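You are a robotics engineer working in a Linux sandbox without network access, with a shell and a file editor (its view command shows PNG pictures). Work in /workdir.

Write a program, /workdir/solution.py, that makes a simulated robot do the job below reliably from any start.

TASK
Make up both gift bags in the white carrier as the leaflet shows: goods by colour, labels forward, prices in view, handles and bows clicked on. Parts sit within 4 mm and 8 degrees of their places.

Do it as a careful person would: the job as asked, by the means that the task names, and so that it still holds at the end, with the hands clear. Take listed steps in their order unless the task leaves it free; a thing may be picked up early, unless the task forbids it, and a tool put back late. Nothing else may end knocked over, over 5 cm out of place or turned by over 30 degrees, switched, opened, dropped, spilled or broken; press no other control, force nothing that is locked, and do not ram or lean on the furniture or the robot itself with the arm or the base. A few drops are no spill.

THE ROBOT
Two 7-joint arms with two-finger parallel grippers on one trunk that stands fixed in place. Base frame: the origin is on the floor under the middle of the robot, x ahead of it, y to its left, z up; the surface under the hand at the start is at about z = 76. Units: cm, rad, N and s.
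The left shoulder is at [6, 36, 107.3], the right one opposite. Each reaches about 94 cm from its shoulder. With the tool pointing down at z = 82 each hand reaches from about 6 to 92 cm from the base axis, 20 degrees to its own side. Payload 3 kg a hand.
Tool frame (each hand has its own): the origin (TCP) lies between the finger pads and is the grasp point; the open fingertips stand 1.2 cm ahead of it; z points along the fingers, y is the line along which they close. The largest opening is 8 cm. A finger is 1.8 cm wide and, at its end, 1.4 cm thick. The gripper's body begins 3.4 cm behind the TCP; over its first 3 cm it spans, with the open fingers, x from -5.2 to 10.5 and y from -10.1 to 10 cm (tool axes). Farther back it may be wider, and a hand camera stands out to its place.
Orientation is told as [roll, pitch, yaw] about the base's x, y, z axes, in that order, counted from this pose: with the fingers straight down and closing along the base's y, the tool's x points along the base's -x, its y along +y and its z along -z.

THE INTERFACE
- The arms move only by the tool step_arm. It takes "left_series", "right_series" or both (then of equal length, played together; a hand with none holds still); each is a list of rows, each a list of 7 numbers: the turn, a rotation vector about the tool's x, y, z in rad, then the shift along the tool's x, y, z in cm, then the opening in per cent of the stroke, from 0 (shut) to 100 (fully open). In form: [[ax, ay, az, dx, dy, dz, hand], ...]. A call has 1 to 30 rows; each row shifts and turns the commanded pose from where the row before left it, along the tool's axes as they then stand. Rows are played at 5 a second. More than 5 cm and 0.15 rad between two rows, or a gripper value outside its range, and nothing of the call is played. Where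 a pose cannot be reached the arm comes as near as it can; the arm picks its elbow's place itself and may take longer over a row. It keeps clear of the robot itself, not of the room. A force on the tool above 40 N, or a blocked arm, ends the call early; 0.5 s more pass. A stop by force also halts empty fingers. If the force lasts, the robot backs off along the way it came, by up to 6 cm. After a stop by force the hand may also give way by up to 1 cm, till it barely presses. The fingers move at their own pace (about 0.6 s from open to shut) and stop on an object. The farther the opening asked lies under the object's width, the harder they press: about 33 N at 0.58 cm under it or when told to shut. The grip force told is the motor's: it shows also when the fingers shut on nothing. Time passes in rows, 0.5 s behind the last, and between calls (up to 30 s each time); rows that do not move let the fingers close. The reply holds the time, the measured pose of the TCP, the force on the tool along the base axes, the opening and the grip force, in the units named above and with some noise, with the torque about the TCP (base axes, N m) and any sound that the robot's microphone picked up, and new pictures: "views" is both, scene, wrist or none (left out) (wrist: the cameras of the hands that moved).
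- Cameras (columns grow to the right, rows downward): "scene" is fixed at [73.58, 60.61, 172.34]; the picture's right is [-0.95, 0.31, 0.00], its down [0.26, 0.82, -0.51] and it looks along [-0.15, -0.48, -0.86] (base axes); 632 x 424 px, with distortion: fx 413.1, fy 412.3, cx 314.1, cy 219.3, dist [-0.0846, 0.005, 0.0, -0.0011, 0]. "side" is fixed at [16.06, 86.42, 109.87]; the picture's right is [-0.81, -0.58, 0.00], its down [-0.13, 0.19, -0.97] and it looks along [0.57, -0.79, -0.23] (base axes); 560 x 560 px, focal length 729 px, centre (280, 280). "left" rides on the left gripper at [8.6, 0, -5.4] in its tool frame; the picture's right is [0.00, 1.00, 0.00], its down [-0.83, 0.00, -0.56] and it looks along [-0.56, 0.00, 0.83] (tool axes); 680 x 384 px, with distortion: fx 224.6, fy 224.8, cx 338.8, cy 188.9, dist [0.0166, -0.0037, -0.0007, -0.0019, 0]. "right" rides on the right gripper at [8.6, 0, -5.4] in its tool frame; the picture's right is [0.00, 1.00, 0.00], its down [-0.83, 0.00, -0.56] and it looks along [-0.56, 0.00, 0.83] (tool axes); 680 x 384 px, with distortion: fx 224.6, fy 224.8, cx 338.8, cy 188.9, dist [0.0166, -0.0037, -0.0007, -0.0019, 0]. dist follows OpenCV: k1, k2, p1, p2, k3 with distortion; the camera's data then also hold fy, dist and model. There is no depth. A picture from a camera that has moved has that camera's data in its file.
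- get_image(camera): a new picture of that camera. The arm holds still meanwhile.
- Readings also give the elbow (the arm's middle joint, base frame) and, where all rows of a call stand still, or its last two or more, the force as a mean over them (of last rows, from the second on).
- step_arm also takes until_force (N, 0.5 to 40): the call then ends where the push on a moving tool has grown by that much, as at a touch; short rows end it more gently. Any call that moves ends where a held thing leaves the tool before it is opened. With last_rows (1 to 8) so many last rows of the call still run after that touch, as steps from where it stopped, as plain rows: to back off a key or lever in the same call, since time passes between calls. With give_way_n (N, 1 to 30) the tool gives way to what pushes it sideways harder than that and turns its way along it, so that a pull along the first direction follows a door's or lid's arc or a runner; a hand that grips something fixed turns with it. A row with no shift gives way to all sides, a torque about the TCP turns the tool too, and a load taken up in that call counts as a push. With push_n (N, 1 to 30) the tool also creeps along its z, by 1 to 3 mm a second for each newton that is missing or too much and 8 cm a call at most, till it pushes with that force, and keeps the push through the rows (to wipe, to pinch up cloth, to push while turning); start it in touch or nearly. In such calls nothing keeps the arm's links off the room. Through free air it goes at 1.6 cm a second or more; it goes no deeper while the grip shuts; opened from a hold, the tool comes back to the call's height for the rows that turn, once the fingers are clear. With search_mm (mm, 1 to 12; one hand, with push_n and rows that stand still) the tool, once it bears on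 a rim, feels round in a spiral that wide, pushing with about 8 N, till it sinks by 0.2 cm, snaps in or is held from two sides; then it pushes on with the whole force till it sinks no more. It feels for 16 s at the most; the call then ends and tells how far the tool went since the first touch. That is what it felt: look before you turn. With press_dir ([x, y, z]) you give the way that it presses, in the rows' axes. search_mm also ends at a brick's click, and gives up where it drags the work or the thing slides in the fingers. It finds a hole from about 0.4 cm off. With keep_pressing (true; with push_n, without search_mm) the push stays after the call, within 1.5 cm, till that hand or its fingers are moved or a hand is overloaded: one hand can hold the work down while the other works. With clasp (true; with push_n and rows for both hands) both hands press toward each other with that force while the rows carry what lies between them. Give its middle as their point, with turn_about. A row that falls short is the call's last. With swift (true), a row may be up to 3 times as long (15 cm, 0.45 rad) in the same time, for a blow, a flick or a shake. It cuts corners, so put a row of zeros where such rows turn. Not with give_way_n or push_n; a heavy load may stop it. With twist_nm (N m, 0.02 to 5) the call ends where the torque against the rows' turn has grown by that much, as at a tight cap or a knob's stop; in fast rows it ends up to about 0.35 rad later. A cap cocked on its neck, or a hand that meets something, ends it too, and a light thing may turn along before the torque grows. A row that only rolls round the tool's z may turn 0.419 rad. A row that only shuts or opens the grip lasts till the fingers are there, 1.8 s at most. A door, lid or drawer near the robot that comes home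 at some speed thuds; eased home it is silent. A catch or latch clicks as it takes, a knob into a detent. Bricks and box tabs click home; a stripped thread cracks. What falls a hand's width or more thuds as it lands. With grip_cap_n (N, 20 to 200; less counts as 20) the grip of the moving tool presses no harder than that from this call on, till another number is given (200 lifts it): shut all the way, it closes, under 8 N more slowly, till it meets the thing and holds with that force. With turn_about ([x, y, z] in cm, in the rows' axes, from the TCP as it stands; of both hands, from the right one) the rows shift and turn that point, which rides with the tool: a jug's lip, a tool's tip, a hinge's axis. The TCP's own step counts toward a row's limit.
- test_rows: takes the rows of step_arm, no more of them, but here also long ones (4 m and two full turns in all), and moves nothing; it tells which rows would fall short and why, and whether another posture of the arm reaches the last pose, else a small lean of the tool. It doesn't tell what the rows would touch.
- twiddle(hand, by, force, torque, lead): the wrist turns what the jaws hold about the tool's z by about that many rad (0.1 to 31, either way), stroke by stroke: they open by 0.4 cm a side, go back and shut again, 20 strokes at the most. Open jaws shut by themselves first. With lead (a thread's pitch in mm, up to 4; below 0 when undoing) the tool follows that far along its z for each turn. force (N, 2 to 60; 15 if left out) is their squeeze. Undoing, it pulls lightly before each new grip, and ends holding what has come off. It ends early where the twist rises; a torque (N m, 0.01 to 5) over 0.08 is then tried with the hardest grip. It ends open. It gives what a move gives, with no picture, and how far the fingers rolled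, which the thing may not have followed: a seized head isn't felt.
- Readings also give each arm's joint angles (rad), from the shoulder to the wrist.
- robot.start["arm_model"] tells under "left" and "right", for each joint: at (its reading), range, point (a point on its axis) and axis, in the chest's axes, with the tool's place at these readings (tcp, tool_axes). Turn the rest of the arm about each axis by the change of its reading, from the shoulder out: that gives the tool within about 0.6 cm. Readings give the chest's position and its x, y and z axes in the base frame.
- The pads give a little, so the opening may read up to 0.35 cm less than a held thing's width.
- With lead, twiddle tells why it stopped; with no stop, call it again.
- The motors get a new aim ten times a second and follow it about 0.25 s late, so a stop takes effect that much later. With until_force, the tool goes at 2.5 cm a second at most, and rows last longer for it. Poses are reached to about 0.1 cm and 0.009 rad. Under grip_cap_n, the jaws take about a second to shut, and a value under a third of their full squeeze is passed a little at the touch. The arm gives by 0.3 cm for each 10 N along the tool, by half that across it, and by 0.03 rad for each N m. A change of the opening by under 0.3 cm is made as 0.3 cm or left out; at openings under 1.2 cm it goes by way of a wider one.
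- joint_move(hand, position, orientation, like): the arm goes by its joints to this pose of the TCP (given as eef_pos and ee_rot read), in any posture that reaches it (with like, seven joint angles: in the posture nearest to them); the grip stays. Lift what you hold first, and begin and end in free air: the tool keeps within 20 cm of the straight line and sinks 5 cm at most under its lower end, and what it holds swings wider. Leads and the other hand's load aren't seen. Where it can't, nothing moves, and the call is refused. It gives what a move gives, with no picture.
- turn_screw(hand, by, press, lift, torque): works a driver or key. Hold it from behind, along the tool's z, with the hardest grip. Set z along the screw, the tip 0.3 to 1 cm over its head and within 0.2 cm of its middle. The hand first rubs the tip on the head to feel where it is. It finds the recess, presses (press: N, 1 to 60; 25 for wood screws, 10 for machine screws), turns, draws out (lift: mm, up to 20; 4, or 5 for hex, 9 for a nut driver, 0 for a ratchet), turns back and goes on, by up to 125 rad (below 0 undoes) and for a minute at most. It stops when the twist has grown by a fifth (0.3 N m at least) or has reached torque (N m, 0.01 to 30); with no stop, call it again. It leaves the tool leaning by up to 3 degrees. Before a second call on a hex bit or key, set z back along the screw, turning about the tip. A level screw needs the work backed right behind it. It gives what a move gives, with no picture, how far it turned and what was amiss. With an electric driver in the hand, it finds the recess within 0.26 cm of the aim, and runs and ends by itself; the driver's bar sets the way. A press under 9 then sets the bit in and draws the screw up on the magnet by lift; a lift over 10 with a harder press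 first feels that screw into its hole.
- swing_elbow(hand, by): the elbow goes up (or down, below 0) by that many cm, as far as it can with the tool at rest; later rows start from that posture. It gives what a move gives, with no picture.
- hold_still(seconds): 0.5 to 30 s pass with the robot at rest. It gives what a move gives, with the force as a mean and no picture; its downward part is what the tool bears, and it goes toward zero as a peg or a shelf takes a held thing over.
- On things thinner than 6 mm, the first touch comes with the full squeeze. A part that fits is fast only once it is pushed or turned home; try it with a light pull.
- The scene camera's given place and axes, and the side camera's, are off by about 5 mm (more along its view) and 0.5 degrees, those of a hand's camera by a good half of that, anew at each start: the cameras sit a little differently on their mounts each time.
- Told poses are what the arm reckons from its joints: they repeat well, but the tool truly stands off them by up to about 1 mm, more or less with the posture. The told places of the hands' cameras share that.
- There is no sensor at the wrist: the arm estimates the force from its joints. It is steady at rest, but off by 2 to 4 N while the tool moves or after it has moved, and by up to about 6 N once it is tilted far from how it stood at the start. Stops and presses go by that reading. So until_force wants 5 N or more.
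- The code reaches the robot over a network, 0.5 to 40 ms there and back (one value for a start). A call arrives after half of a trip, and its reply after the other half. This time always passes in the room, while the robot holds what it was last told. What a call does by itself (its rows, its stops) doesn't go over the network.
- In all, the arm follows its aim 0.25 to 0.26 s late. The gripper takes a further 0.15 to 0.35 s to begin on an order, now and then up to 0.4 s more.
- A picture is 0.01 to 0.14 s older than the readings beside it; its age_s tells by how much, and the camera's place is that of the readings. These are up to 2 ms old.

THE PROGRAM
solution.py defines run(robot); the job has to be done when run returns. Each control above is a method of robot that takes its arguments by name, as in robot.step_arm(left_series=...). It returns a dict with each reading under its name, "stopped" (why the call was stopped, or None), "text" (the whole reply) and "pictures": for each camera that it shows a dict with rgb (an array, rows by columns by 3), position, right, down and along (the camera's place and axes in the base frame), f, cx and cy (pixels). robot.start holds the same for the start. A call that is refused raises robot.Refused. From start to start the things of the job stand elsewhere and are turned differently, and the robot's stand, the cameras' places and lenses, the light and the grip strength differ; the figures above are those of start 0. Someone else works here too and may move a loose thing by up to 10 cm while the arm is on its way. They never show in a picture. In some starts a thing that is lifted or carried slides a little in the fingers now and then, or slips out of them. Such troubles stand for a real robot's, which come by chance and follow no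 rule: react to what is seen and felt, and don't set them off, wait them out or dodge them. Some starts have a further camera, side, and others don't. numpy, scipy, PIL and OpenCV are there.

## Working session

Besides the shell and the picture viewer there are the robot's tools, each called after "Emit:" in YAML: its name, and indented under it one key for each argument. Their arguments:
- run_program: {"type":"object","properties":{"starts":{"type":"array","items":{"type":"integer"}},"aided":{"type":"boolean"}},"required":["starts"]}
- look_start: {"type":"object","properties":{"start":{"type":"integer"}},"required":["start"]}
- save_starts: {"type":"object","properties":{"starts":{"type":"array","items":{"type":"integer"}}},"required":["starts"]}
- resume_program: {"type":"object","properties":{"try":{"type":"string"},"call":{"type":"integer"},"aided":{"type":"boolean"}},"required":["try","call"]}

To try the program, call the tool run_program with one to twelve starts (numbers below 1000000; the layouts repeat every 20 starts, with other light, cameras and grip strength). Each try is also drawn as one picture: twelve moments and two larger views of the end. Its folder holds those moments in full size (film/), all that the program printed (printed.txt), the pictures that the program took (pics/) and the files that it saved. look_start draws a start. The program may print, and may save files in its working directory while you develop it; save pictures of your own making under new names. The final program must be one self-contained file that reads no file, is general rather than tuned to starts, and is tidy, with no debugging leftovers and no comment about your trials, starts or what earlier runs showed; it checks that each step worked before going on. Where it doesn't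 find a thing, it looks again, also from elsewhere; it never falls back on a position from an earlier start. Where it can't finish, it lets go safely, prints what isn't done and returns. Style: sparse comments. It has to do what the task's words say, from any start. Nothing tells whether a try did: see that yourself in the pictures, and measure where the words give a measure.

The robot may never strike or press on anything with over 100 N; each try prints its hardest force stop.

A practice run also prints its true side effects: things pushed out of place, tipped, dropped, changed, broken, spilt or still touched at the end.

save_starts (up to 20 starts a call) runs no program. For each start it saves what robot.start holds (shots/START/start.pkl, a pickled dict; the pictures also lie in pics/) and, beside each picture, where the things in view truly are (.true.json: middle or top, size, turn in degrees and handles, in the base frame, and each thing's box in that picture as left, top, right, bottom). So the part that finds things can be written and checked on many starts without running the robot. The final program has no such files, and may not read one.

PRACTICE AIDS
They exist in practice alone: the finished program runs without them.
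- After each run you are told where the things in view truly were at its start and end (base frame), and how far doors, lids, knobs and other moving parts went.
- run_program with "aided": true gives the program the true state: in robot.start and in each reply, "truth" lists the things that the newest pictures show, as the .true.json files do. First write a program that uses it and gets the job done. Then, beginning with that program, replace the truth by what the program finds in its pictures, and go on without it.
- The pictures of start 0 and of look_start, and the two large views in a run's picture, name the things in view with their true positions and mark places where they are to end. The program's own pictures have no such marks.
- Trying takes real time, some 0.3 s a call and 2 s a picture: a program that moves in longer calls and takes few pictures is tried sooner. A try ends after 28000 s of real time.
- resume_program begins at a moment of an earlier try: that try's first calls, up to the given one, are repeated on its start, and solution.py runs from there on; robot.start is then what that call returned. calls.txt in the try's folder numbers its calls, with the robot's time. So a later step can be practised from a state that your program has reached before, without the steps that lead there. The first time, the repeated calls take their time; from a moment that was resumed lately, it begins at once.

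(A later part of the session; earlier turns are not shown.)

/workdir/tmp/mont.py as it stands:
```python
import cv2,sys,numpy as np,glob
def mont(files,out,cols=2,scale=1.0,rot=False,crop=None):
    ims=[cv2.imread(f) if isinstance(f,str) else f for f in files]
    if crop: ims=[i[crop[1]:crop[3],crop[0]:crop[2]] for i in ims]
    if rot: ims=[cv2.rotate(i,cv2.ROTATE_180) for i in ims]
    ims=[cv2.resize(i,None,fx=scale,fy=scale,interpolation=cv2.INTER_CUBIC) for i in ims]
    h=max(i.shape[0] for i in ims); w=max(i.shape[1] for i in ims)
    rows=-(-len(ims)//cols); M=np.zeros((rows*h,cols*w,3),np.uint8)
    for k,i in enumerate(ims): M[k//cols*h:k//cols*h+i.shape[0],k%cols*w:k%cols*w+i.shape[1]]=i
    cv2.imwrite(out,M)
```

Emit:
run_program:
  starts: [238,259,222,223,224,225,226,227,228,229,230,232]

```text
start 238: the program ran to its end; ended at 1508 s after 680 calls; force stops 0; side effects: none; picture: runs/041_start238/film.png
truly, at the start (base frame, cm): white bag carrier middle [73.9, -11.0, 77.2], turned -90.0 degrees; purple gift tote middle [77.4, 27.7, 81.5], turned -90.0 degrees; violet shower gel middle [62.6, -53.0, 85.3], turned -93.0 degrees; violet body mist middle [75.9, -44.8, 86.5], turned 146.0 degrees; purple rose pouf middle [63.7, 22.7, 81.4], turned -175.0 degrees; price flag middle [75.7, 12.0, 81.5], turned -90.0 degrees; orange gift tote middle [63.5, 34.7, 81.5], turned -90.0 degrees; citrus shower gel middle [74.0, -53.2, 85.3], turned 131.0 degrees; citrus body mist middle [63.0, -44.5, 86.5], turned -93.0 degrees; orange rose pouf middle [61.5, 5.1, 80.6], turned 78.0 degrees; price flag middle [81.2, 12.0, 81.5], turned -90.0 degrees; purple tote handle middle [81.1, -44.4, 85.0], turned -93.0 degrees; purple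 clip bow middle [59.3, -34.4, 78.0], turned 71.0 degrees; orange tote handle middle [86.6, -44.7, 85.0], turned -93.0 degrees; orange clip bow middle [71.6, -35.8, 80.9], turned -93.0 degrees; water glass middle [60.0, -73.3, 81.3], turned -90.0 degrees
truly, at the end (base frame, cm): white bag carrier middle [73.9, -11.0, 77.2], turned -90.0 degrees; purple gift tote middle [74.0, -2.3, 81.7], turned -91.0 degrees; violet shower gel middle [76.6, 0.3, 85.9], turned -91.0 degrees; violet body mist middle [76.4, -6.1, 87.1], turned -92.0 degrees; purple rose pouf middle [71.4, -0.5, 86.1], turned -91.0 degrees; price flag middle [69.3, -24.1, 86.2], turned -90.0 degrees; orange gift tote middle [73.9, -19.7, 81.7], turned -90.0 degrees; citrus shower gel middle [76.5, -16.9, 85.9], turned -90.0 degrees; citrus body mist middle [76.3, -23.4, 87.1], turned -89.0 degrees; orange rose pouf middle [71.1, -17.8, 86.1], turned -93.0 degrees; price flag middle [69.5, -6.7, 86.2], turned -90.0 degrees; purple tote handle middle [74.0, -2.3, 91.8], turned -90.0 degrees; purple clip bow middle [73.9, -2.3, 102.2], turned -92.0 degrees; orange tote handle middle [73.9, -19.7, 91.8], turned -90.0 degrees; orange clip bow middle [73.8, -19.7, 102.2], turned -90.0 degrees; 25 dollar hang tag middle [58.8, 48.7, 76.0], turned 177.0 degrees
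no free way for the purple tote
no free way for the purple tote
no free way for the purple tote
no free way for the purple tote
no free way for the purple tote
the purple bow slipped out of the hand
Both bags are made up.

start 259: the program ran to its end; ended at 1447 s after 638 calls; force stops 0; side effects: none; picture: runs/041_start259/film.png
truly, at the start (base frame, cm): white bag carrier middle [69.0, 9.0, 77.2], turned -90.0 degrees; purple gift tote middle [72.4, 47.7, 81.5], turned -90.0 degrees; violet shower gel middle [56.8, -32.9, 85.3], turned -90.0 degrees; violet body mist middle [80.7, 0.7, 78.3], turned 3.0 degrees; purple rose pouf middle [56.1, 32.7, 81.4], turned -90.0 degrees; price flag middle [70.7, 32.0, 81.5], turned -90.0 degrees; orange gift tote middle [57.3, 49.1, 81.5], turned 70.0 degrees; citrus shower gel middle [67.1, -33.2, 85.3], turned -10.0 degrees; citrus body mist middle [66.8, -25.6, 86.5], turned -123.0 degrees; orange rose pouf middle [63.7, 32.7, 81.4], turned -90.0 degrees; price flag middle [76.2, 32.0, 81.5], turned -90.0 degrees; purple tote handle middle [74.8, -23.5, 85.0], turned -90.0 degrees; purple clip bow middle [57.7, -10.5, 78.2], turned 172.0 degrees; orange tote handle middle [80.3, -23.5, 85.0], turned -90.0 degrees; orange clip bow middle [65.0, -15.3, 80.9], turned -90.0 degrees; bottle board middle [67.8, -23.5, 78.4], turned -90.0 degrees
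truly, at the end (base frame, cm): white bag carrier middle [69.0, 9.0, 77.2], turned -90.0 degrees; purple gift tote middle [69.0, 17.8, 81.7], turned -90.0 degrees; violet shower gel middle [71.7, 20.5, 85.9], turned -87.0 degrees; violet body mist middle [71.5, 14.0, 87.1], turned -91.0 degrees; purple rose pouf middle [66.5, 19.8, 86.1], turned -91.0 degrees; price flag middle [64.3, -4.1, 86.2], turned -91.0 degrees; orange gift tote middle [69.0, 0.3, 81.7], turned -91.0 degrees; citrus shower gel middle [71.5, 2.9, 85.9], turned -93.0 degrees; citrus body mist middle [71.4, -3.4, 87.1], turned -89.0 degrees; orange rose pouf middle [66.2, 2.1, 86.1], turned -90.0 degrees; price flag middle [64.3, 13.4, 86.2], turned -90.0 degrees; purple tote handle middle [69.0, 17.8, 91.8], turned -90.0 degrees; purple clip bow middle [69.0, 17.8, 102.2], turned -91.0 degrees; orange tote handle middle [69.0, 0.3, 91.8], turned -90.0 degrees; orange clip bow middle [69.0, 0.3, 102.2], turned -90.0 degrees; empty gift bag back handle middle [66.5, -59.8, 100.7], turned -88.0 degrees
the purple bow did not go in
the purple bow did not go in
Both bags are made up.

start 222: the program ran to its end; ended at 1252 s after 613 calls; force stops 0; side effects: bottle board on the floor; citrus handle on the floor; picture: runs/041_start222/film.png
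truly, at the start (base frame, cm): white bag carrier middle [79.0, 4.0, 77.2], turned -90.0 degrees; purple gift tote middle [80.7, 44.6, 81.5], turned -87.0 degrees; violet shower gel middle [68.2, -35.2, 85.3], turned -2.0 degrees; violet body mist middle [75.0, -29.4, 86.5], turned -90.0 degrees; purple rose pouf middle [65.3, 20.6, 80.6], turned -160.0 degrees; price flag middle [79.9, 28.9, 81.5], turned -87.0 degrees; orange gift tote middle [66.9, 43.8, 81.5], turned -87.0 degrees; citrus shower gel middle [75.0, -37.9, 85.3], turned -90.0 degrees; citrus body mist middle [80.5, -22.1, 86.5], turned -8.0 degrees; orange rose pouf middle [72.9, 29.2, 81.4], turned -87.0 degrees; price flag middle [85.4, 29.2, 81.5], turned -87.0 degrees; purple tote handle middle [84.8, -28.5, 85.0], turned -90.0 degrees; purple clip bow middle [63.4, -16.6, 78.1], turned 36.0 degrees; orange tote handle middle [90.3, -28.5, 85.0], turned -90.0 degrees; orange clip bow middle [72.5, -17.7, 78.8], turned -128.0 degrees; water glass middle [65.0, -58.3, 81.3], turned -90.0 degrees
truly, at the end (base frame, cm): white bag carrier middle [79.0, 4.0, 77.2], turned -90.0 degrees; purple gift tote middle [79.1, 12.9, 81.7], turned -91.0 degrees; violet shower gel middle [81.8, 15.4, 85.9], turned -91.0 degrees; violet body mist middle [81.6, 9.2, 87.1], turned -90.0 degrees; purple rose pouf middle [76.6, 14.7, 86.1], turned -91.0 degrees; price flag middle [74.5, -9.3, 86.2], turned -90.0 degrees; orange gift tote middle [79.1, -4.9, 81.7], turned -90.0 degrees; citrus shower gel middle [81.7, -2.4, 85.9], turned -89.0 degrees; citrus body mist middle [81.6, -8.5, 87.1], turned -91.0 degrees; orange rose pouf middle [76.6, -3.0, 86.1], turned -88.0 degrees; price flag middle [74.8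, 8.4, 86.2], turned -91.0 degrees; purple tote handle middle [79.1, 12.9, 91.8], turned -91.0 degrees; purple clip bow middle [79.0, 12.9, 102.2], turned -91.0 degrees; orange tote handle middle [56.1, -16.8, 0.3], turned -151.0 degrees; orange clip bow middle [75.9, 26.0, 80.6], turned -146.0 degrees; water glass middle [65.0, -58.3, 81.3], turned -90.0 degrees
stopped in row 22 (right hand): the held thing left the tool; the commanded pose is now the measured one
the orange handle slipped out of the hand
the orange handle was not found
the orange handle was not found
the orange handle was not found
the purple bow did not go in
Not done: orange handle onto orange tote, orange bow onto orange handle

start 223: the program ran to its end; ended at 1280 s after 606 calls; force stops 0; side effects: none; picture: runs/041_start223/film.png
truly, at the start (base frame, cm): white bag carrier middle [78.1, 4.1, 77.2], turned -93.0 degrees; purple gift tote middle [82.4, 42.7, 81.5], turned -90.0 degrees; violet shower gel middle [69.1, -36.7, 85.3], turned 2.0 degrees; violet body mist middle [80.1, -28.8, 86.5], turned 5.0 degrees; purple rose pouf middle [63.6, 21.0, 80.6], turned 152.0 degrees; price flag middle [80.7, 27.0, 81.5], turned -90.0 degrees; orange gift tote middle [68.6, 42.7, 81.5], turned -90.0 degrees; citrus shower gel middle [76.2, -38.0, 85.3], turned -87.0 degrees; citrus body mist middle [67.7, -29.9, 86.5], turned -87.0 degrees; orange rose pouf middle [73.7, 27.7, 81.4], turned -90.0 degrees; price flag middle [86.2, 27.0, 81.5], turned -90.0 degrees; purple tote handle middle [85.6, -28.2, 85.0], turned -87.0 degrees; purple clip bow middle [63.7, -21.6, 78.3], turned -107.0 degrees; orange tote handle middle [91.1, -27.9, 85.0], turned -87.0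 degrees; orange clip bow middle [74.0, -20.8, 80.3], turned 86.0 degrees; bottle board middle [78.6, -28.5, 78.4], turned -87.0 degrees
truly, at the end (base frame, cm): white bag carrier middle [78.1, 4.1, 77.2], turned -93.0 degrees; purple gift tote middle [78.7, 12.9, 81.7], turned -93.0 degrees; violet shower gel middle [81.4, 15.4, 85.9], turned -94.0 degrees; violet body mist middle [81.1, 9.2, 87.1], turned -94.0 degrees; purple rose pouf middle [76.3, 14.9, 86.1], turned -93.0 degrees; price flag middle [72.8, -8.7, 86.2], turned -93.0 degrees; orange gift tote middle [77.7, -4.6, 81.7], turned -93.0 degrees; citrus shower gel middle [80.5, -2.0, 85.9], turned -96.0 degrees; citrus body mist middle [80.0, -8.3, 87.1], turned -94.0 degrees; orange rose pouf middle [75.2, -2.5, 86.1], turned -94.0 degrees; price flag middle [73.8, 8.8, 86.2], turned -93.0 degrees; purple tote handle middle [78.7, 12.9, 91.8], turned -93.0 degrees; purple clip bow middle [78.7, 12.9, 102.2], turned -94.0 degrees; orange tote handle middle [77.7, -4.6, 91.8], turned -93.0 degrees; orange clip bow middle [77.7, -4.6, 102.2], turned -94.0 degrees; water glass middle [65.0, -58.3, 81.3], turned -90.0 degrees
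the orange bow is not where it was
Both bags are made up.

start 224: the program ran to its end; ended at 1600 s after 741 calls; force stops 0; side effects: none; picture: runs/041_start224/film.png
truly, at the start (base frame, cm): white bag carrier middle [71.5, -1.1, 77.2], turned -88.0 degrees; purple gift tote middle [77.4, 37.7, 81.5], turned -90.0 degrees; violet shower gel middle [63.8, -42.2, 85.3], turned -90.0 degrees; violet body mist middle [69.4, -32.6, 86.5], turned -162.0 degrees; purple rose pouf middle [61.1, 22.7, 81.4], turned -90.0 degrees; price flag middle [75.7, 22.0, 81.5], turned -90.0 degrees; orange gift tote middle [63.6, 37.7, 81.5], turned -90.0 degrees; citrus shower gel middle [72.0, -42.2, 85.3], turned -90.0 degrees; citrus body mist middle [60.8, -33.3, 86.5], turned -52.0 degrees; orange rose pouf middle [68.7, 22.7, 81.4], turned -90.0 degrees; price flag middle [81.2, 22.0, 81.5], turned -90.0 degrees; purple tote handle middle [81.7, -32.7, 85.0], turned -90.0 degrees; purple clip bow middle [60.7, -25.4, 78.6], turned -74.0 degrees; orange tote handle middle [87.2, -32.7, 85.0], turned -90.0 degrees; orange clip bow middle [74.4, -24.9, 78.8], turned 99.0 degrees; bag board middle [70.5, 31.5, 77.5], turned -90.0 degrees
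truly, at the end (base frame, cm): white bag carrier middle [71.5, -1.1, 77.2], turned -88.0 degrees; purple gift tote middle [71.3, 7.8, 81.7], turned -88.0 degrees; violet shower gel middle [73.8, 10.7, 85.9], turned -85.0 degrees; violet body mist middle [74.0, 4.1, 87.1], turned -89.0 degrees; purple rose pouf middle [68.6, 9.6, 86.1], turned -88.0 degrees; price flag middle [67.4, -14.3, 86.2], turned -89.0 degrees; orange gift tote middle [71.9, -9.9, 81.7], turned -89.0 degrees; citrus shower gel middle [74.5, -7.1, 85.9], turned -91.0 degrees; citrus body mist middle [74.4, -13.4, 87.1], turned -88.0 degrees; orange rose pouf middle [69.3, -8.1, 86.1], turned -89.0 degrees; price flag middle [67.1, 3.2, 86.2], turned -88.0 degrees; purple tote handle middle [71.3, 7.8, 91.8], turned -89.0 degrees; purple clip bow middle [71.2, 7.8, 102.2], turned -89.0 degrees; orange tote handle middle [71.9, -9.9, 91.8], turned -88.0 degrees; orange clip bow middle [71.8, -9.9, 102.2], turned -91.0 degrees; water glass middle [60.0, -63.3, 81.3], turned -90.0 degrees
the orange mist is not where it was
stopped in row 3 (right hand): the held thing left the tool; the commanded pose is now the measured one
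the orange bow slipped out of the hand
the orange bow slipped out of the hand
the orange bow slipped out of the hand
Both bags are made up.

start 225: the program ran to its end; ended at 1169 s after 544 calls; force stops 1, the hardest at 45 N; side effects: none; picture: runs/041_start225/film.png
truly, at the start (base frame, cm): white bag carrier middle [69.0, -6.0, 77.2], turned -90.0 degrees; purple gift tote middle [71.3, 36.2, 81.5], turned -89.0 degrees; violet shower gel middle [57.8, -47.6, 85.3], turned -91.0 degrees; violet body mist middle [67.6, -36.7, 86.5], turned 89.0 degrees; purple rose pouf middle [55.3, 20.9, 81.4], turned -89.0 degrees; price flag middle [69.9, 20.5, 81.5], turned -89.0 degrees; orange gift tote middle [57.5, 35.9, 81.5], turned -89.0 degrees; citrus shower gel middle [66.0, -47.8, 85.3], turned -91.0 degrees; citrus body mist middle [55.7, -38.6, 86.5], turned -87.0 degrees; orange rose pouf middle [62.9, 21.1, 81.4], turned -89.0 degrees; price flag middle [75.4, 20.6, 81.5], turned -89.0 degrees; purple tote handle middle [76.0, -38.5, 85.0], turned -91.0 degrees; purple clip bow middle [53.8, -26.6, 78.0], turned -117.0 degrees; orange tote handle middle [81.5, -38.6, 85.0], turned -91.0 degrees; orange clip bow middle [67.5, -24.1, 79.2], turned 173.0 degrees; bag board middle [64.5, 29.9, 77.5], turned -89.0 degrees
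truly, at the end (base frame, cm): white bag carrier middle [69.0, -6.0, 77.2], turned -90.0 degrees; purple gift tote middle [68.9, 2.7, 81.7], turned -90.0 degrees; violet shower gel middle [71.4, 5.2, 85.9], turned -92.0 degrees; violet body mist middle [71.6, -0.9, 87.1], turned -89.0 degrees; purple rose pouf middle [66.4, 4.5, 86.1], turned -90.0 degrees; price flag middle [64.4, -19.4, 86.2], turned -90.0 degrees; orange gift tote middle [69.0, -14.9, 81.7], turned -90.0 degrees; citrus shower gel middle [71.6, -12.4, 85.9], turned -90.0 degrees; citrus body mist middle [71.6, -18.6, 87.1], turned -85.0 degrees; orange rose pouf middle [66.8, -12.7, 86.1], turned -87.0 degrees; price flag middle [64.6, -1.8, 86.2], turned -90.0 degrees; purple tote handle middle [68.9, 2.7, 91.8], turned -90.0 degrees; purple clip bow middle [68.9, 2.7, 102.2], turned -89.0 degrees; orange tote handle middle [69.1, -14.9, 91.8], turned -90.0 degrees; orange clip bow middle [69.0, -14.9, 102.2], turned -91.0 degrees; 25 dollar hang tag middle [53.8, 53.7, 76.0], turned 177.0 degrees
the orange gel is not where it was
Both bags are made up.

start 226: the program ran to its end; ended at 2386 s after 1058 calls; force stops 0; side effects: none; picture: runs/041_start226/film.png
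truly, at the start (base frame, cm): white bag carrier middle [74.0, 9.0, 77.2], turned -90.0 degrees; purple gift tote middle [77.4, 47.7, 81.5], turned -90.0 degrees; violet shower gel middle [59.7, -32.2, 85.3], turned -8.0 degrees; violet body mist middle [70.2, -24.2, 86.5], turned -86.0 degrees; purple rose pouf middle [61.1, 32.7, 81.4], turned -90.0 degrees; price flag middle [75.7, 32.0, 81.5], turned -90.0 degrees; orange gift tote middle [63.6, 47.7, 81.5], turned -90.0 degrees; citrus shower gel middle [74.2, -31.0, 85.3], turned 18.0 degrees; citrus body mist middle [60.2, -24.1, 86.5], turned 110.0 degrees; orange rose pouf middle [68.7, 32.7, 81.4], turned -90.0 degrees; price flag middle [81.2, 32.0, 81.5], turned -90.0 degrees; purple tote handle middle [79.9, -22.6, 85.0], turned -86.0 degrees; purple clip bow middle [60.7, -8.2, 77.6], turned -102.0 degrees; orange tote handle middle [85.4, -22.2, 85.0], turned -86.0 degrees; orange clip bow middle [69.5, -15.2, 80.9], turned -86.0 degrees; bag board middle [70.5, 41.5, 77.5], turned -90.0 degrees
truly, at the end (base frame, cm): white bag carrier middle [74.0, 9.0, 77.2], turned -90.0 degrees; purple gift tote middle [74.1, 17.7, 81.7], turned -90.0 degrees; violet shower gel middle [76.9, 20.4, 85.9], turned -89.0 degrees; violet body mist middle [76.7, 14.0, 87.1], turned -89.0 degrees; purple rose pouf middle [71.5, 19.4, 86.1], turned -90.0 degrees; price flag middle [69.3, -4.1, 86.2], turned -91.0 degrees; orange gift tote middle [74.0, 0.2, 81.7], turned -91.0 degrees; citrus shower gel middle [76.7, 3.0, 85.9], turned -92.0 degrees; citrus body mist middle [76.5, -3.4, 87.1], turned -91.0 degrees; orange rose pouf middle [71.7, 2.0, 86.1], turned -89.0 degrees; price flag middle [69.5, 13.2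, 86.2], turned -90.0 degrees; purple tote handle middle [74.1, 17.7, 91.8], turned -90.0 degrees; purple clip bow middle [74.1, 17.7, 102.2], turned -88.0 degrees; orange tote handle middle [74.0, 0.2, 91.8], turned -91.0 degrees; orange clip bow middle [74.0, 0.2, 102.2], turned -93.0 degrees; empty gift bag back handle middle [71.5, -59.8, 100.7], turned -88.0 degrees
stopped in row 4 (left hand): the held thing left the tool; the commanded pose is now the measured one
the orange tote slipped out of the hand
stopped in row 8 (left hand): the held thing left the tool; the commanded pose is now the measured one
the purple tote slipped out of the hand
stopped in row 7 (left hand): the held thing left the tool; the commanded pose is now the measured one
the purple pouf slipped out of the hand
the purple pouf slipped out of the hand
Both bags are made up.

start 227: the program ran to its end; ended at 1265 s after 573 calls; force stops 0; side effects: none; picture: runs/041_start227/film.png
truly, at the start (base frame, cm): white bag carrier middle [78.7, -1.1, 77.2], turned -87.0 degrees; purple gift tote middle [82.4, 37.7, 81.5], turned -90.0 degrees; violet shower gel middle [64.1, -41.2, 85.3], turned -169.0 degrees; violet body mist middle [75.0, -34.4, 86.5], turned -90.0 degrees; purple rose pouf middle [66.1, 22.7, 81.4], turned -90.0 degrees; price flag middle [80.7, 22.0, 81.5], turned -90.0 degrees; orange gift tote middle [68.0, 41.1, 81.5], turned 71.0 degrees; citrus shower gel middle [78.0, -43.3, 85.3], turned -22.0 degrees; citrus body mist middle [66.8, -34.4, 86.5], turned -90.0 degrees; orange rose pouf middle [64.7, 14.6, 80.6], turned -87.0 degrees; price flag middle [86.2, 22.0, 81.5], turned -90.0 degrees; purple tote handle middle [84.8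, -33.5, 85.0], turned -90.0 degrees; purple clip bow middle [63.7, -17.8, 77.7], turned -123.0 degrees; orange tote handle middle [90.3, -33.5, 85.0], turned -90.0 degrees; orange clip bow middle [69.5, -29.2, 79.0], turned -67.0 degrees; bottle board middle [77.8, -33.5, 78.4], turned -90.0 degrees
truly, at the end (base frame, cm): white bag carrier middle [78.7, -1.1, 77.2], turned -87.0 degrees; purple gift tote middle [78.2, 7.6, 81.7], turned -87.0 degrees; violet shower gel middle [80.6, 10.5, 85.9], turned -87.0 degrees; violet body mist middle [81.0, 4.0, 87.1], turned -87.0 degrees; purple rose pouf middle [75.8, 9.4, 86.1], turned -90.0 degrees; price flag middle [74.8, -14.4, 86.2], turned -87.0 degrees; orange gift tote middle [79.2, -9.8, 81.7], turned -87.0 degrees; citrus shower gel middle [81.7, -7.0, 85.9], turned -89.0 degrees; citrus body mist middle [81.9, -13.3, 87.1], turned -86.0 degrees; orange rose pouf middle [76.5, -8.0, 86.1], turned -86.0 degrees; price flag middle [73.8, 2.9, 86.2], turned -87.0 degrees; purple tote handle middle [78.2, 7.6, 91.8], turned -87.0 degrees; purple clip bow middle [78.2, 7.6, 102.2], turned -86.0 degrees; orange tote handle middle [79.2, -9.8, 91.8], turned -87.0 degrees; orange clip bow middle [79.2, -9.8, 102.2], turned -86.0 degrees; water glass middle [65.0, -63.3, 81.3], turned -90.0 degrees
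Both bags are made up.

start 228: the program ran to its end; ended at 1122 s after 529 calls; force stops 0; side effects: none; picture: runs/041_start228/film.png
truly, at the start (base frame, cm): white bag carrier middle [79.0, 4.0, 77.2], turned -90.0 degrees; purple gift tote middle [82.4, 42.7, 81.5], turned -90.0 degrees; violet shower gel middle [66.8, -37.9, 85.3], turned -90.0 degrees; violet body mist middle [77.1, -29.3, 86.5], turned 154.0 degrees; purple rose pouf middle [66.1, 27.7, 81.4], turned -90.0 degrees; price flag middle [80.7, 27.0, 81.5], turned -90.0 degrees; orange gift tote middle [68.6, 42.7, 81.5], turned -90.0 degrees; citrus shower gel middle [75.0, -37.9, 85.3], turned -90.0 degrees; citrus body mist middle [66.8, -29.4, 86.5], turned -90.0 degrees; orange rose pouf middle [73.7, 27.7, 81.4], turned -90.0 degrees; price flag middle [86.2, 27.0, 81.5], turned -90.0 degrees; purple tote handle middle [84.8, -28.5, 85.0], turned -90.0 degrees; purple clip bow middle [63.9, -16.6, 78.1], turned 44.0 degrees; orange tote handle middle [90.3, -28.5, 85.0], turned -90.0 degrees; orange clip bow middle [77.1, -17.3, 78.8], turned 120.0 degrees; bag board middle [75.5, 36.5, 77.5], turned -90.0 degrees
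truly, at the end (base frame, cm): white bag carrier middle [79.0, 4.0, 77.2], turned -90.0 degrees; purple gift tote middle [79.1, 12.7, 81.7], turned -90.0 degrees; violet shower gel middle [81.7, 15.4, 85.9], turned -90.0 degrees; violet body mist middle [81.6, 9.1, 87.1], turned -90.0 degrees; purple rose pouf middle [76.7, 14.7, 86.1], turned -91.0 degrees; price flag middle [74.3, -9.2, 86.2], turned -90.0 degrees; orange gift tote middle [78.9, -4.8, 81.7], turned -90.0 degrees; citrus shower gel middle [81.4, -2.0, 85.9], turned -91.0 degrees; citrus body mist middle [81.5, -8.5, 87.1], turned -92.0 degrees; orange rose pouf middle [76.3, -2.9, 86.1], turned -91.0 degrees; price flag middle [74.8, 8.3, 86.2], turned -90.0 degrees; purple tote handle middle [79.1, 12.7, 91.8], turned -91.0 degrees; purple clip bow middle [79.1, 12.7, 102.2], turned -90.0 degrees; orange tote handle middle [78.9, -4.8, 91.8], turned -90.0 degrees; orange clip bow middle [78.9, -4.8, 102.2], turned -90.0 degrees; water glass middle [65.0, -58.3, 81.3], turned -90.0 degrees
Both bags are made up.

start 229: the program ran to its end; ended at 1394 s after 637 calls; force stops 0; side effects: none; picture: runs/041_start229/film.png
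truly, at the start (base frame, cm): white bag carrier middle [74.0, -1.0, 77.2], turned -90.0 degrees; purple gift tote middle [76.9, 38.7, 81.5], turned -90.0 degrees; violet shower gel middle [62.0, -41.1, 85.3], turned -123.0 degrees; violet body mist middle [70.0, -34.4, 86.5], turned -90.0 degrees; purple rose pouf middle [60.6, 23.7, 81.4], turned -90.0 degrees; price flag middle [75.2, 23.0, 81.5], turned -90.0 degrees; orange gift tote middle [63.4, 37.7, 81.5], turned -99.0 degrees; citrus shower gel middle [70.0, -42.9, 85.3], turned -90.0 degrees; citrus body mist middle [62.5, -17.1, 85.7], turned 13.0 degrees; orange rose pouf middle [68.2, 23.7, 81.4], turned -90.0 degrees; price flag middle [80.7, 23.0, 81.5], turned -90.0 degrees; purple tote handle middle [79.8, -33.5, 85.0], turned -90.0 degrees; purple clip bow middle [56.6, -25.7, 77.8], turned 123.0 degrees; orange tote handle middle [85.3, -33.5, 85.0], turned -90.0 degrees; orange clip bow middle [70.0, -25.3, 80.9], turned -90.0 degrees; bottle board middle [72.8, -33.5, 78.4], turned -90.0 degrees
truly, at the end (base frame, cm): white bag carrier middle [74.0, -1.0, 77.2], turned -90.0 degrees; purple gift tote middle [74.1, 7.7, 81.7], turned -89.0 degrees; violet shower gel middle [76.6, 10.3, 85.9], turned -92.0 degrees; violet body mist middle [76.7, 4.1, 87.1], turned -90.0 degrees; purple rose pouf middle [71.3, 9.6, 86.1], turned -91.0 degrees; price flag middle [69.5, -14.1, 86.2], turned -90.0 degrees; orange gift tote middle [74.1, -9.7, 81.7], turned -90.0 degrees; citrus shower gel middle [76.8, -7.1, 85.9], turned -89.0 degrees; citrus body mist middle [76.5, -13.4, 87.1], turned -89.0 degrees; orange rose pouf middle [71.4, -7.7, 86.1], turned -90.0 degrees; price flag middle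 [69.4, 3.3, 86.2], turned -89.0 degrees; purple tote handle middle [74.1, 7.7, 91.8], turned -89.0 degrees; purple clip bow middle [74.0, 7.7, 102.2], turned -89.0 degrees; orange tote handle middle [74.1, -9.7, 91.8], turned -90.0 degrees; orange clip bow middle [74.0, -9.7, 102.2], turned -91.0 degrees; empty gift bag back handle middle [71.5, -69.8, 100.7], turned -88.0 degrees
the purple tote is not where it was
stopped in row 7 (right hand): the held thing left the tool; the commanded pose is now the measured one
the orange handle slipped out of the hand
the purple bow could not be taken
Both bags are made up.

start 230: the program ran to its end; ended at 1138 s after 543 calls; force stops 0; side effects: none; picture: runs/041_start230/film.png
truly, at the start (base frame, cm): white bag carrier middle [77.9, -0.5, 77.2], turned -86.0 degrees; purple gift tote middle [80.6, 39.5, 81.5], turned -86.0 degrees; violet shower gel middle [68.2, -42.5, 85.3], turned -88.0 degrees; violet body mist middle [81.3, -25.9, 86.5], turned -96.0 degrees; purple rose pouf middle [65.4, 23.5, 81.4], turned -86.0 degrees; price flag middle [80.0, 23.7, 81.5], turned -86.0 degrees; orange gift tote middle [66.9, 38.6, 81.5], turned -86.0 degrees; citrus shower gel middle [81.0, -41.0, 85.3], turned 8.0 degrees; citrus body mist middle [67.9, -34.0, 86.5], turned -88.0 degrees; orange rose pouf middle [73.0, 24.0, 81.4], turned -86.0 degrees; price flag middle [85.5, 24.1, 81.5], turned -86.0 degrees; purple tote handle middle [85.9, -32.5, 85.0], turned -88.0 degrees; purple clip bow middle [67.6, -24.9, 80.9], turned -88.0 degrees; orange tote handle middle [91.3, -32.3, 85.0], turned -88.0 degrees; orange clip bow middle [72.6, -24.0, 78.8], turned -91.0 degrees; bag board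 middle [74.2, 32.9, 77.5], turned -86.0 degrees
truly, at the end (base frame, cm): white bag carrier middle [77.9, -0.5, 77.2], turned -86.0 degrees; purple gift tote middle [77.3, 8.2, 81.7], turned -86.0 degrees; violet shower gel middle [79.9, 11.2, 85.9], turned -85.0 degrees; violet body mist middle [80.1, 4.7, 87.1], turned -86.0 degrees; purple rose pouf middle [74.5, 10.0, 86.1], turned -86.0 degrees; price flag middle [74.1, -13.7, 86.2], turned -86.0 degrees; orange gift tote middle [78.5, -9.1, 81.7], turned -86.0 degrees; citrus shower gel middle [81.0, -6.2, 85.9], turned -84.0 degrees; citrus body mist middle [81.2, -12.6, 87.1], turned -85.0 degrees; orange rose pouf middle [75.7, -7.3, 86.1], turned -87.0 degrees; price flag middle [73.4, 3.6, 86.2], turned -86.0 degrees; purple tote handle middle [77.3, 8.2, 91.8], turned -86.0 degrees; purple clip bow middle [77.3, 8.2, 102.2], turned -85.0 degrees; orange tote handle middle [78.5, -9.1, 91.8], turned -86.0 degrees; orange clip bow middle [78.4, -9.1, 102.2], turned -87.0 degrees; water glass middle [65.0, -63.3, 81.3], turned -90.0 degrees
Both bags are made up.

start 232: the program ran to its end; ended at 1097 s after 521 calls; force stops 0; side effects: none; picture: runs/041_start232/film.png
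truly, at the start (base frame, cm): white bag carrier middle [77.4, 4.4, 77.2], turned -90.0 degrees; purple gift tote middle [82.4, 42.7, 81.5], turned -90.0 degrees; violet shower gel middle [66.8, -37.6, 85.3], turned -94.0 degrees; violet body mist middle [81.1, -29.7, 86.5], turned -91.0 degrees; purple rose pouf middle [66.1, 27.7, 81.4], turned -90.0 degrees; price flag middle [80.7, 27.0, 81.5], turned -90.0 degrees; orange gift tote middle [68.6, 42.7, 81.5], turned -90.0 degrees; citrus shower gel middle [75.0, -38.1, 85.3], turned -94.0 degrees; citrus body mist middle [69.3, -30.5, 86.5], turned -3.0 degrees; orange rose pouf middle [73.7, 27.7, 81.4], turned -90.0 degrees; price flag middle [86.2, 27.0, 81.5], turned -90.0 degrees; purple tote handle middle [85.4, -29.3, 85.0], turned -94.0 degrees; purple clip bow middle [67.9, -20.0, 80.9], turned -94.0 degrees; orange tote handle middle [90.9, -29.7, 85.0], turned -94.0 degrees; orange clip bow middle [78.0, -23.4, 78.8], turned 48.0 degrees; bottle board middle [78.4, -28.9, 78.4], turned -94.0 degrees
truly, at the end (base frame, cm): white bag carrier middle [77.4, 4.4, 77.2], turned -90.0 degrees; purple gift tote middle [77.4, 13.2, 81.7], turned -91.0 degrees; violet shower gel middle [80.0, 15.7, 85.9], turned -90.0 degrees; violet body mist middle [80.0, 9.4, 87.1], turned -90.0 degrees; purple rose pouf middle [74.9, 14.9, 86.1], turned -90.0 degrees; price flag middle [73.1, -9.0, 86.2], turned -90.0 degrees; orange gift tote middle [77.3, -4.5, 81.7], turned -90.0 degrees; citrus shower gel middle [79.9, -1.9, 85.9], turned -93.0 degrees; citrus body mist middle [79.8, -8.1, 87.1], turned -87.0 degrees; orange rose pouf middle [74.6, -2.6, 86.1], turned -90.0 degrees; price flag middle [72.9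, 8.8, 86.2], turned -90.0 degrees; purple tote handle middle [77.4, 13.2, 91.8], turned -90.0 degrees; purple clip bow middle [77.4, 13.2, 102.2], turned -89.0 degrees; orange tote handle middle [77.3, -4.5, 91.8], turned -89.0 degrees; orange clip bow middle [77.3, -4.5, 102.2], turned -89.0 degrees; water glass middle [65.0, -58.3, 81.3], turned -90.0 degrees
Both bags are made up.
```

```bash
cd /workdir && cat tmp/ends2.py && head -2 tmp/endtxt/037.txt && cmp solution.py tmp/solution_041.py && ls runs/041_start222 && cat runs/041_start222/printed.txt | head -20
```

```text
import sys,numpy as np
W=dict(gel=(2.6,2.62),mist=(2.6,-3.66),pouf=(-2.6,1.9),flag=(-4.4,-4.42),handle=(0,0),bow=(0,0))
def rel(a,b):
    t=np.radians(a[2]+90); R=np.array([[np.cos(t),np.sin(t)],[-np.sin(t),np.cos(t)]]); return R@(b[:2]-a[:2]),(b[2]-a[2]+90)%180-90
for line in open(sys.argv[1]):
    h,p,o=line.split('|'); s,*c=h.split(); c=np.array(c,float); out=[]
    for n,g,y in(('p',p,8.8),('o',o,-8.8)):
        A=np.array(g.split(),float).reshape(-1,3); e,a=rel(c,A[0]); out.append((np.linalg.norm(e-(0,y)),abs(a),n+' tote'))
        for (k,w),b in zip(W.items(),A[1:]):
            e,a=rel(A[0],b); out.append((np.linalg.norm(e-w),abs(a),n+' '+k))
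    out.sort(reverse=True); print(s,' '.join('%s %.2f'%(x[2],x[0]) for x in out[:3]),'| max yaw',max(x[1] for x in out))head: cannot open 'tmp/endtxt/037.txt' for reading: No such file or directory
```

```bash
cd /workdir && ls tmp/endtxt; cmp solution.py tmp/solution_041.py; ls runs/041_start222; cat runs/041_start222/printed.txt | head -20
cat > tmp/endtxt/041.txt <<'E'
238 73.9 -11.0 -90 | 74.0 -2.3 -91 76.6 0.3 -91 76.4 -6.1 -92 71.4 -0.5 -91 69.5 -6.7 -90 74.0 -2.3 -90 73.9 -2.3 -92 | 73.9 -19.7 -90 76.5 -16.9 -90 76.3 -23.4 -89 71.1 -17.8 -93 69.3 -24.1 -90 73.9 -19.7 -90 73.8 -19.7 -90
259 69.0 9.0 -90 | 69.0 17.8 -90 71.7 20.5 -87 71.5 14.0 -91 66.5 19.8 -91 64.3 13.4 -90 69.0 17.8 -90 69.0 17.8 -91 | 69.0 0.3 -91 71.5 2.9 -93 71.4 -3.4 -89 66.2 2.1 -90 64.3 -4.1 -91 69.0 0.3 -90 69.0 0.3 -90
223 78.1 4.1 -93 | 78.7 12.9 -93 81.4 15.4 -94 81.1 9.2 -94 76.3 14.9 -93 73.8 8.8 -93 78.7 12.9 -93 78.7 12.9 -94 | 77.7 -4.6 -93 80.5 -2.0 -96 80.0 -8.3 -94 75.2 -2.5 -94 72.8 -8.7 -93 77.7 -4.6 -93 77.7 -4.6 -94
224 71.5 -1.1 -88 | 71.3 7.8 -88 73.8 10.7 -85 74.0 4.1 -89 68.6 9.6 -88 67.1 3.2 -88 71.3 7.8 -89 71.2 7.8 -89 | 71.9 -9.9 -89 74.5 -7.1 -91 74.4 -13.4 -88 69.3 -8.1 -89 67.4 -14.3 -89 71.9 -9.9 -88 71.8 -9.9 -91
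225 69.0 -6.0 -90 | 68.9 2.7 -90 71.4 5.2 -92 71.6 -0.9 -89 66.4 4.5 -90 64.6 -1.8 -90 68.9 2.7 -90 68.9 2.7 -89 | 69.0 -14.9 -90 71.6 -12.4 -90 71.6 -18.6 -85 66.8 -12.7 -87 64.4 -19.4 -90 69.1 -14.9 -90 69.0 -14.9 -91
226 74.0 9.0 -90 | 74.1 17.7 -90 76.9 20.4 -89 76.7 14.0 -89 71.5 19.4 -90 69.5 13.2 -90 74.1 17.7 -90 74.1 17.7 -88 | 74.0 0.2 -91 76.7 3.0 -92 76.5 -3.4 -91 71.7 2.0 -89 69.3 -4.1 -91 74.0 0.2 -91 74.0 0.2 -93
227 78.7 -1.1 -87 | 78.2 7.6 -87 80.6 10.5 -87 81.0 4.0 -87 75.8 9.4 -90 73.8 2.9 -87 78.2 7.6 -87 78.2 7.6 -86 | 79.2 -9.8 -87 81.7 -7.0 -89 81.9 -13.3 -86 76.5 -8.0 -86 74.8 -14.4 -87 79.2 -9.8 -87 79.2 -9.8 -86
228 79.0 4.0 -90 | 79.1 12.7 -90 81.7 15.4 -90 81.6 9.1 -90 76.7 14.7 -91 74.8 8.3 -90 79.1 12.7 -91 79.1 12.7 -90 | 78.9 -4.8 -90 81.4 -2.0 -91 81.5 -8.5 -92 76.3 -2.9 -91 74.3 -9.2 -90 78.9 -4.8 -90 78.9 -4.8 -90
229 74.0 -1.0 -90 | 74.1 7.7 -89 76.6 10.3 -92 76.7 4.1 -90 71.3 9.6 -91 69.4 3.3 -89 74.1 7.7 -89 74.0 7.7 -89 | 74.1 -9.7 -90 76.8 -7.1 -89 76.5 -13.4 -89 71.4 -7.7 -90 69.5 -14.1 -90 74.1 -9.7 -90 74.0 -9.7 -91
230 77.9 -0.5 -86 | 77.3 8.2 -86 79.9 11.2 -85 80.1 4.7 -86 74.5 10.0 -86 73.4 3.6 -86 77.3 8.2 -86 77.3 8.2 -85 | 78.5 -9.1 -86 81.0 -6.2 -84 81.2 -12.6 -85 75.7 -7.3 -87 74.1 -13.7 -86 78.5 -9.1 -86 78.4 -9.1 -87
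232 77.4 4.4 -90 | 77.4 13.2 -91 80.0 15.7 -90 80.0 9.4 -90 74.9 14.9 -90 72.9 8.8 -90 77.4 13.2 -90 77.4 13.2 -89 | 77.3 -4.5 -90 79.9 -1.9 -93 79.8 -8.1 -87 74.6 -2.6 -90 73.1 -9.0 -90 77.3 -4.5 -89 77.3 -4.5 -89
E
python tmp/ends2.py tmp/endtxt/041.txt
```

```text
027.txt
035.txt
calls.txt
film
film.png
pics
printed.txt
solution.py
stopped in row 22 (right hand): the held thing left the tool; the commanded pose is now the measured one
the orange handle slipped out of the hand
the orange handle was not found
the orange handle was not found
the orange handle was not found
the purple bow did not go in
Not done: orange handle onto orange tote, orange bow onto orange handle
238 o mist 0.20 o flag 0.20 o pouf 0.20 | max yaw 3.0
259 p flag 0.30 o pouf 0.27 o flag 0.23 | max yaw 3.0
223 p flag 0.29 o flag 0.29 p tote 0.14 | max yaw 3.0
224 o flag 0.20 o mist 0.20 p gel 0.19 | max yaw 3.0
225 o pouf 0.50 o flag 0.22 p gel 0.16 | max yaw 5.0
226 o pouf 0.30 o gel 0.23 o flag 0.23 | max yaw 2.0
227 p pouf 0.30 p flag 0.24 o flag 0.24 | max yaw 3.0
228 p pouf 0.22 o gel 0.21 o flag 0.20 | max yaw 2.0
229 p flag 0.39 o mist 0.20 o flag 0.20 | max yaw 3.0
230 o flag 0.34 p gel 0.28 p flag 0.22 | max yaw 2.0
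232 p pouf 0.25 o flag 0.22 o tote 0.14 | max yaw 3.0
```

View /workdir/runs/041_start222/film.png

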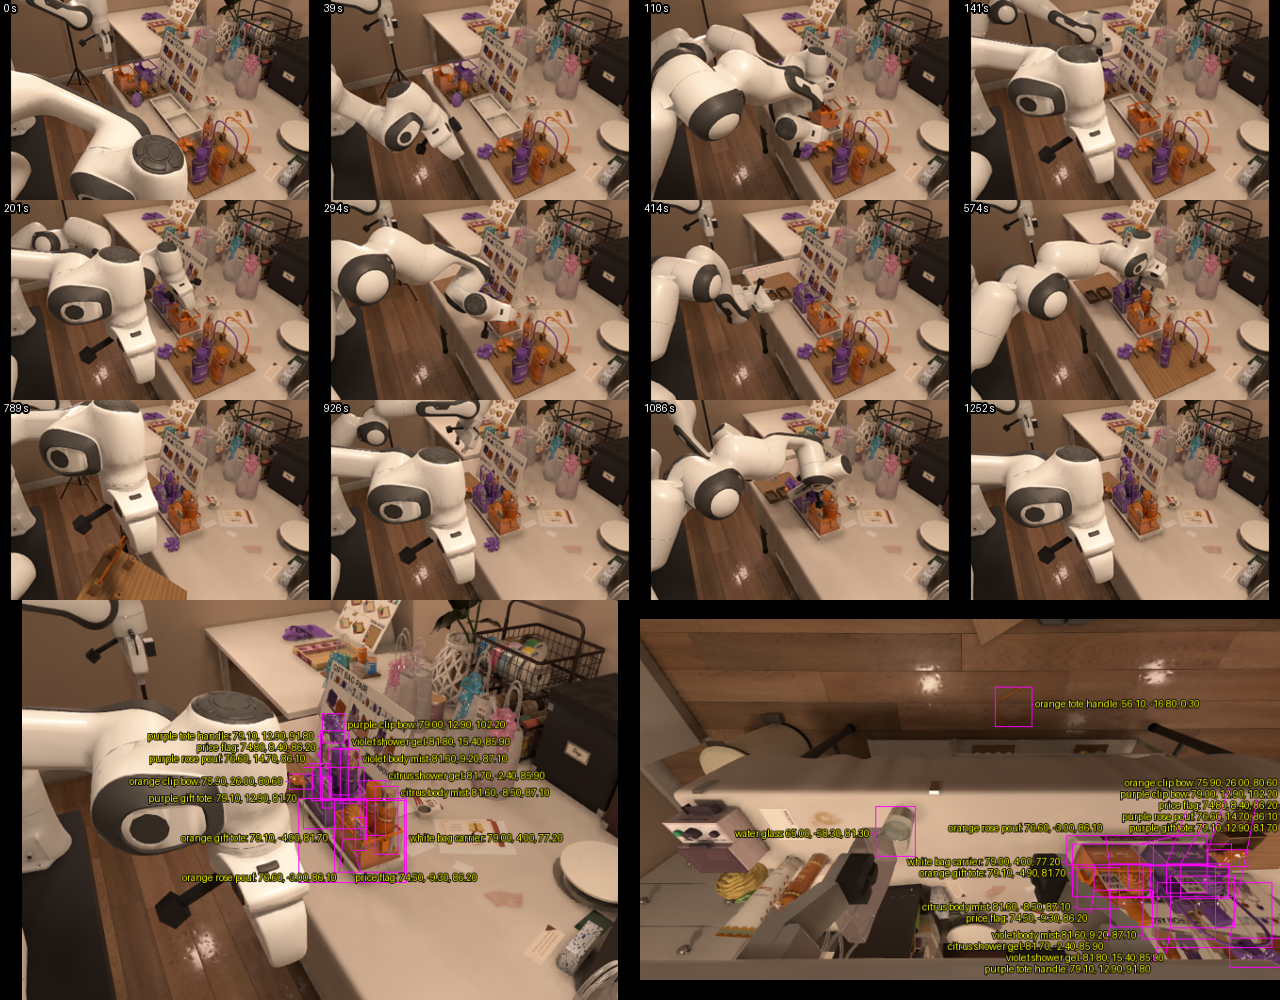

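```bash
cd /workdir; head -c 1500 runs/041_start222/calls.txt; echo; cat tmp/hands.py; cat tmp/pics.py; awk '{print}' runs/041_start222/calls.txt | awk '$0 ~ /7[5-9][0-9]\./' | cut -c1-200 | head -40
```

```text
1 1.1 s step_arm
2 3.0 s step_arm
3 5.3 s step_arm
4 5.3 s get_image
5 7.7 s step_arm
6 7.7 s get_image
7 12.2 s step_arm
8 12.2 s get_image
9 16.4 s step_arm
10 16.4 s get_image
11 20.0 s step_arm
12 20.0 s get_image
13 23.0 s step_arm
14 23.0 s get_image
15 25.8 s step_arm
16 25.8 s get_image
17 28.3 s step_arm
18 28.3 s get_image
19 30.6 s step_arm
20 33.0 s step_arm
21 33.0 s get_image
22 35.3 s step_arm
23 35.4 s get_image
24 39.3 s step_arm
25 39.3 s get_image
26 43.3 s step_arm
27 43.3 s get_image
28 46.7 s step_arm
29 46.7 s get_image
30 49.6 s step_arm
31 49.7 s get_image
32 52.4 s step_arm
33 52.4 s get_image
34 55.0 s step_arm
35 55.0 s get_image
36 57.2 s step_arm
37 90.9 s step_arm
38 90.9 s get_image
39 92.1 s step_arm
40 94.2 s step_arm
41 96.1 s step_arm
42 97.4 s step_arm
43 99.0 s step_arm
44 104.6 s step_arm
45 104.6 s get_image
46 110.2 s step_arm
47 110.2 s get_image
48 116.9 s step_arm
49 118.2 s step_arm
50 118.2 s get_image
51 120.9 s step_arm
52 121.8 s step_arm
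53 123.3 s step_arm
54 124.7 s step_arm
55 126.6 s step_arm
56 127.5 s step_arm
57 129.7 s step_arm
58 131.0 s step_arm
59 132.7 s step_arm
60 132.7 s get_image
61 132.8 s get_image
62 136.9 s step_arm
63 140.7 s step_arm
64 140.7 s get_image
65 141.9 s step_arm
66 144.0 s step_arm
67 145.7 s step_arm
68 147.0 s step_arm
69 148.6 s step_arm
70 153.5 s step_arm
71 153.5 s get_image
72 157.6 s step_arm
73 157.6 s get_image
74 160.7 s step_arm
75 160.7 s get_image
76 162.1 s step_arm
77 163.0 s s
import os,json,sys,numpy as np
d='/workdir/runs/'+sys.argv[1]+'/'; calls=[l.split() for l in open(d+'calls.txt')]
gi=[(int(c[0]),c[1]) for c in calls if c[3]=='get_image']
fs=sorted((f for f in os.listdir(d+'pics') if f.endswith('png') and not f.startswith('000')),key=lambda f:int(f.split('_')[0]))
cam=np.eye(4); cam[:3,3]=(8.6,0,-5.4); cam[:3,:3]=np.array([[0,1,0],[-.83,0,-.56],[-.56,0,.83]]).T
for (g,t),f in zip(gi,fs):
    if int(sys.argv[2])<=g<=int(sys.argv[3]):
        j=json.load(open(d+'pics/'+f[:-3]+'json')); T=np.eye(4); T[:3,3]=j['position']; T[:3,:3]=np.array([j['right'],j['down'],j['along']]).T; T=T@np.linalg.inv(cam)
        print(g,t,f[:-4],T[:3,3].round(1),T[:3,2].round(2),T[:3,1].round(2))
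import os,sys
exec(open('/workdir/tmp/mont.py').read())
# pics.py RUNDIR fromcall tocall [cols scale step]
d='/workdir/runs/'+sys.argv[1]+'/'; calls=[l.split() for l in open(d+'calls.txt')]
gi=[(int(c[0]),c[1]) for c in calls if c[3]=='get_image']
fs=sorted((f for f in os.listdir(d+'pics') if f.endswith('png') and not f.startswith('000')),key=lambda f:int(f.split('_')[0]))
a=sys.argv[4:]+[3,0.8,1][len(sys.argv)-4:]; ims=[]
for (g,t),f in list(zip(gi,fs)):
    if int(sys.argv[2])<=g<=int(sys.argv[3]):
        im=cv2.rotate(cv2.imread(d+'pics/'+f),cv2.ROTATE_180); cv2.putText(im,f'{g} {t}s {f}',(10,40),0,0.8,(0,255,0),2); ims.append(im)
ims=ims[::int(a[2])]; print(len(ims)); mont(ims,'/workdir/tmp/m.png',int(a[0]),float(a[1]))
363 750.9 s step_arm
364 752.2 s step_arm
365 753.9 s step_arm
366 754.0 s get_image
367 754.0 s get_image
368 758.3 s step_arm
369 764.3 s step_arm
370 764.3 s get_image
371 765.5 s step_arm
372 767.6 s step_arm
373 769.5 s step_arm
374 770.8 s step_arm
375 772.8 s step_arm
376 778.4 s step_arm
377 779.5 s step_arm
378 780.9 s step_arm
379 782.8 s step_arm
380 789.4 s step_arm
381 790.5 s step_arm
382 797.8 s step_arm
```

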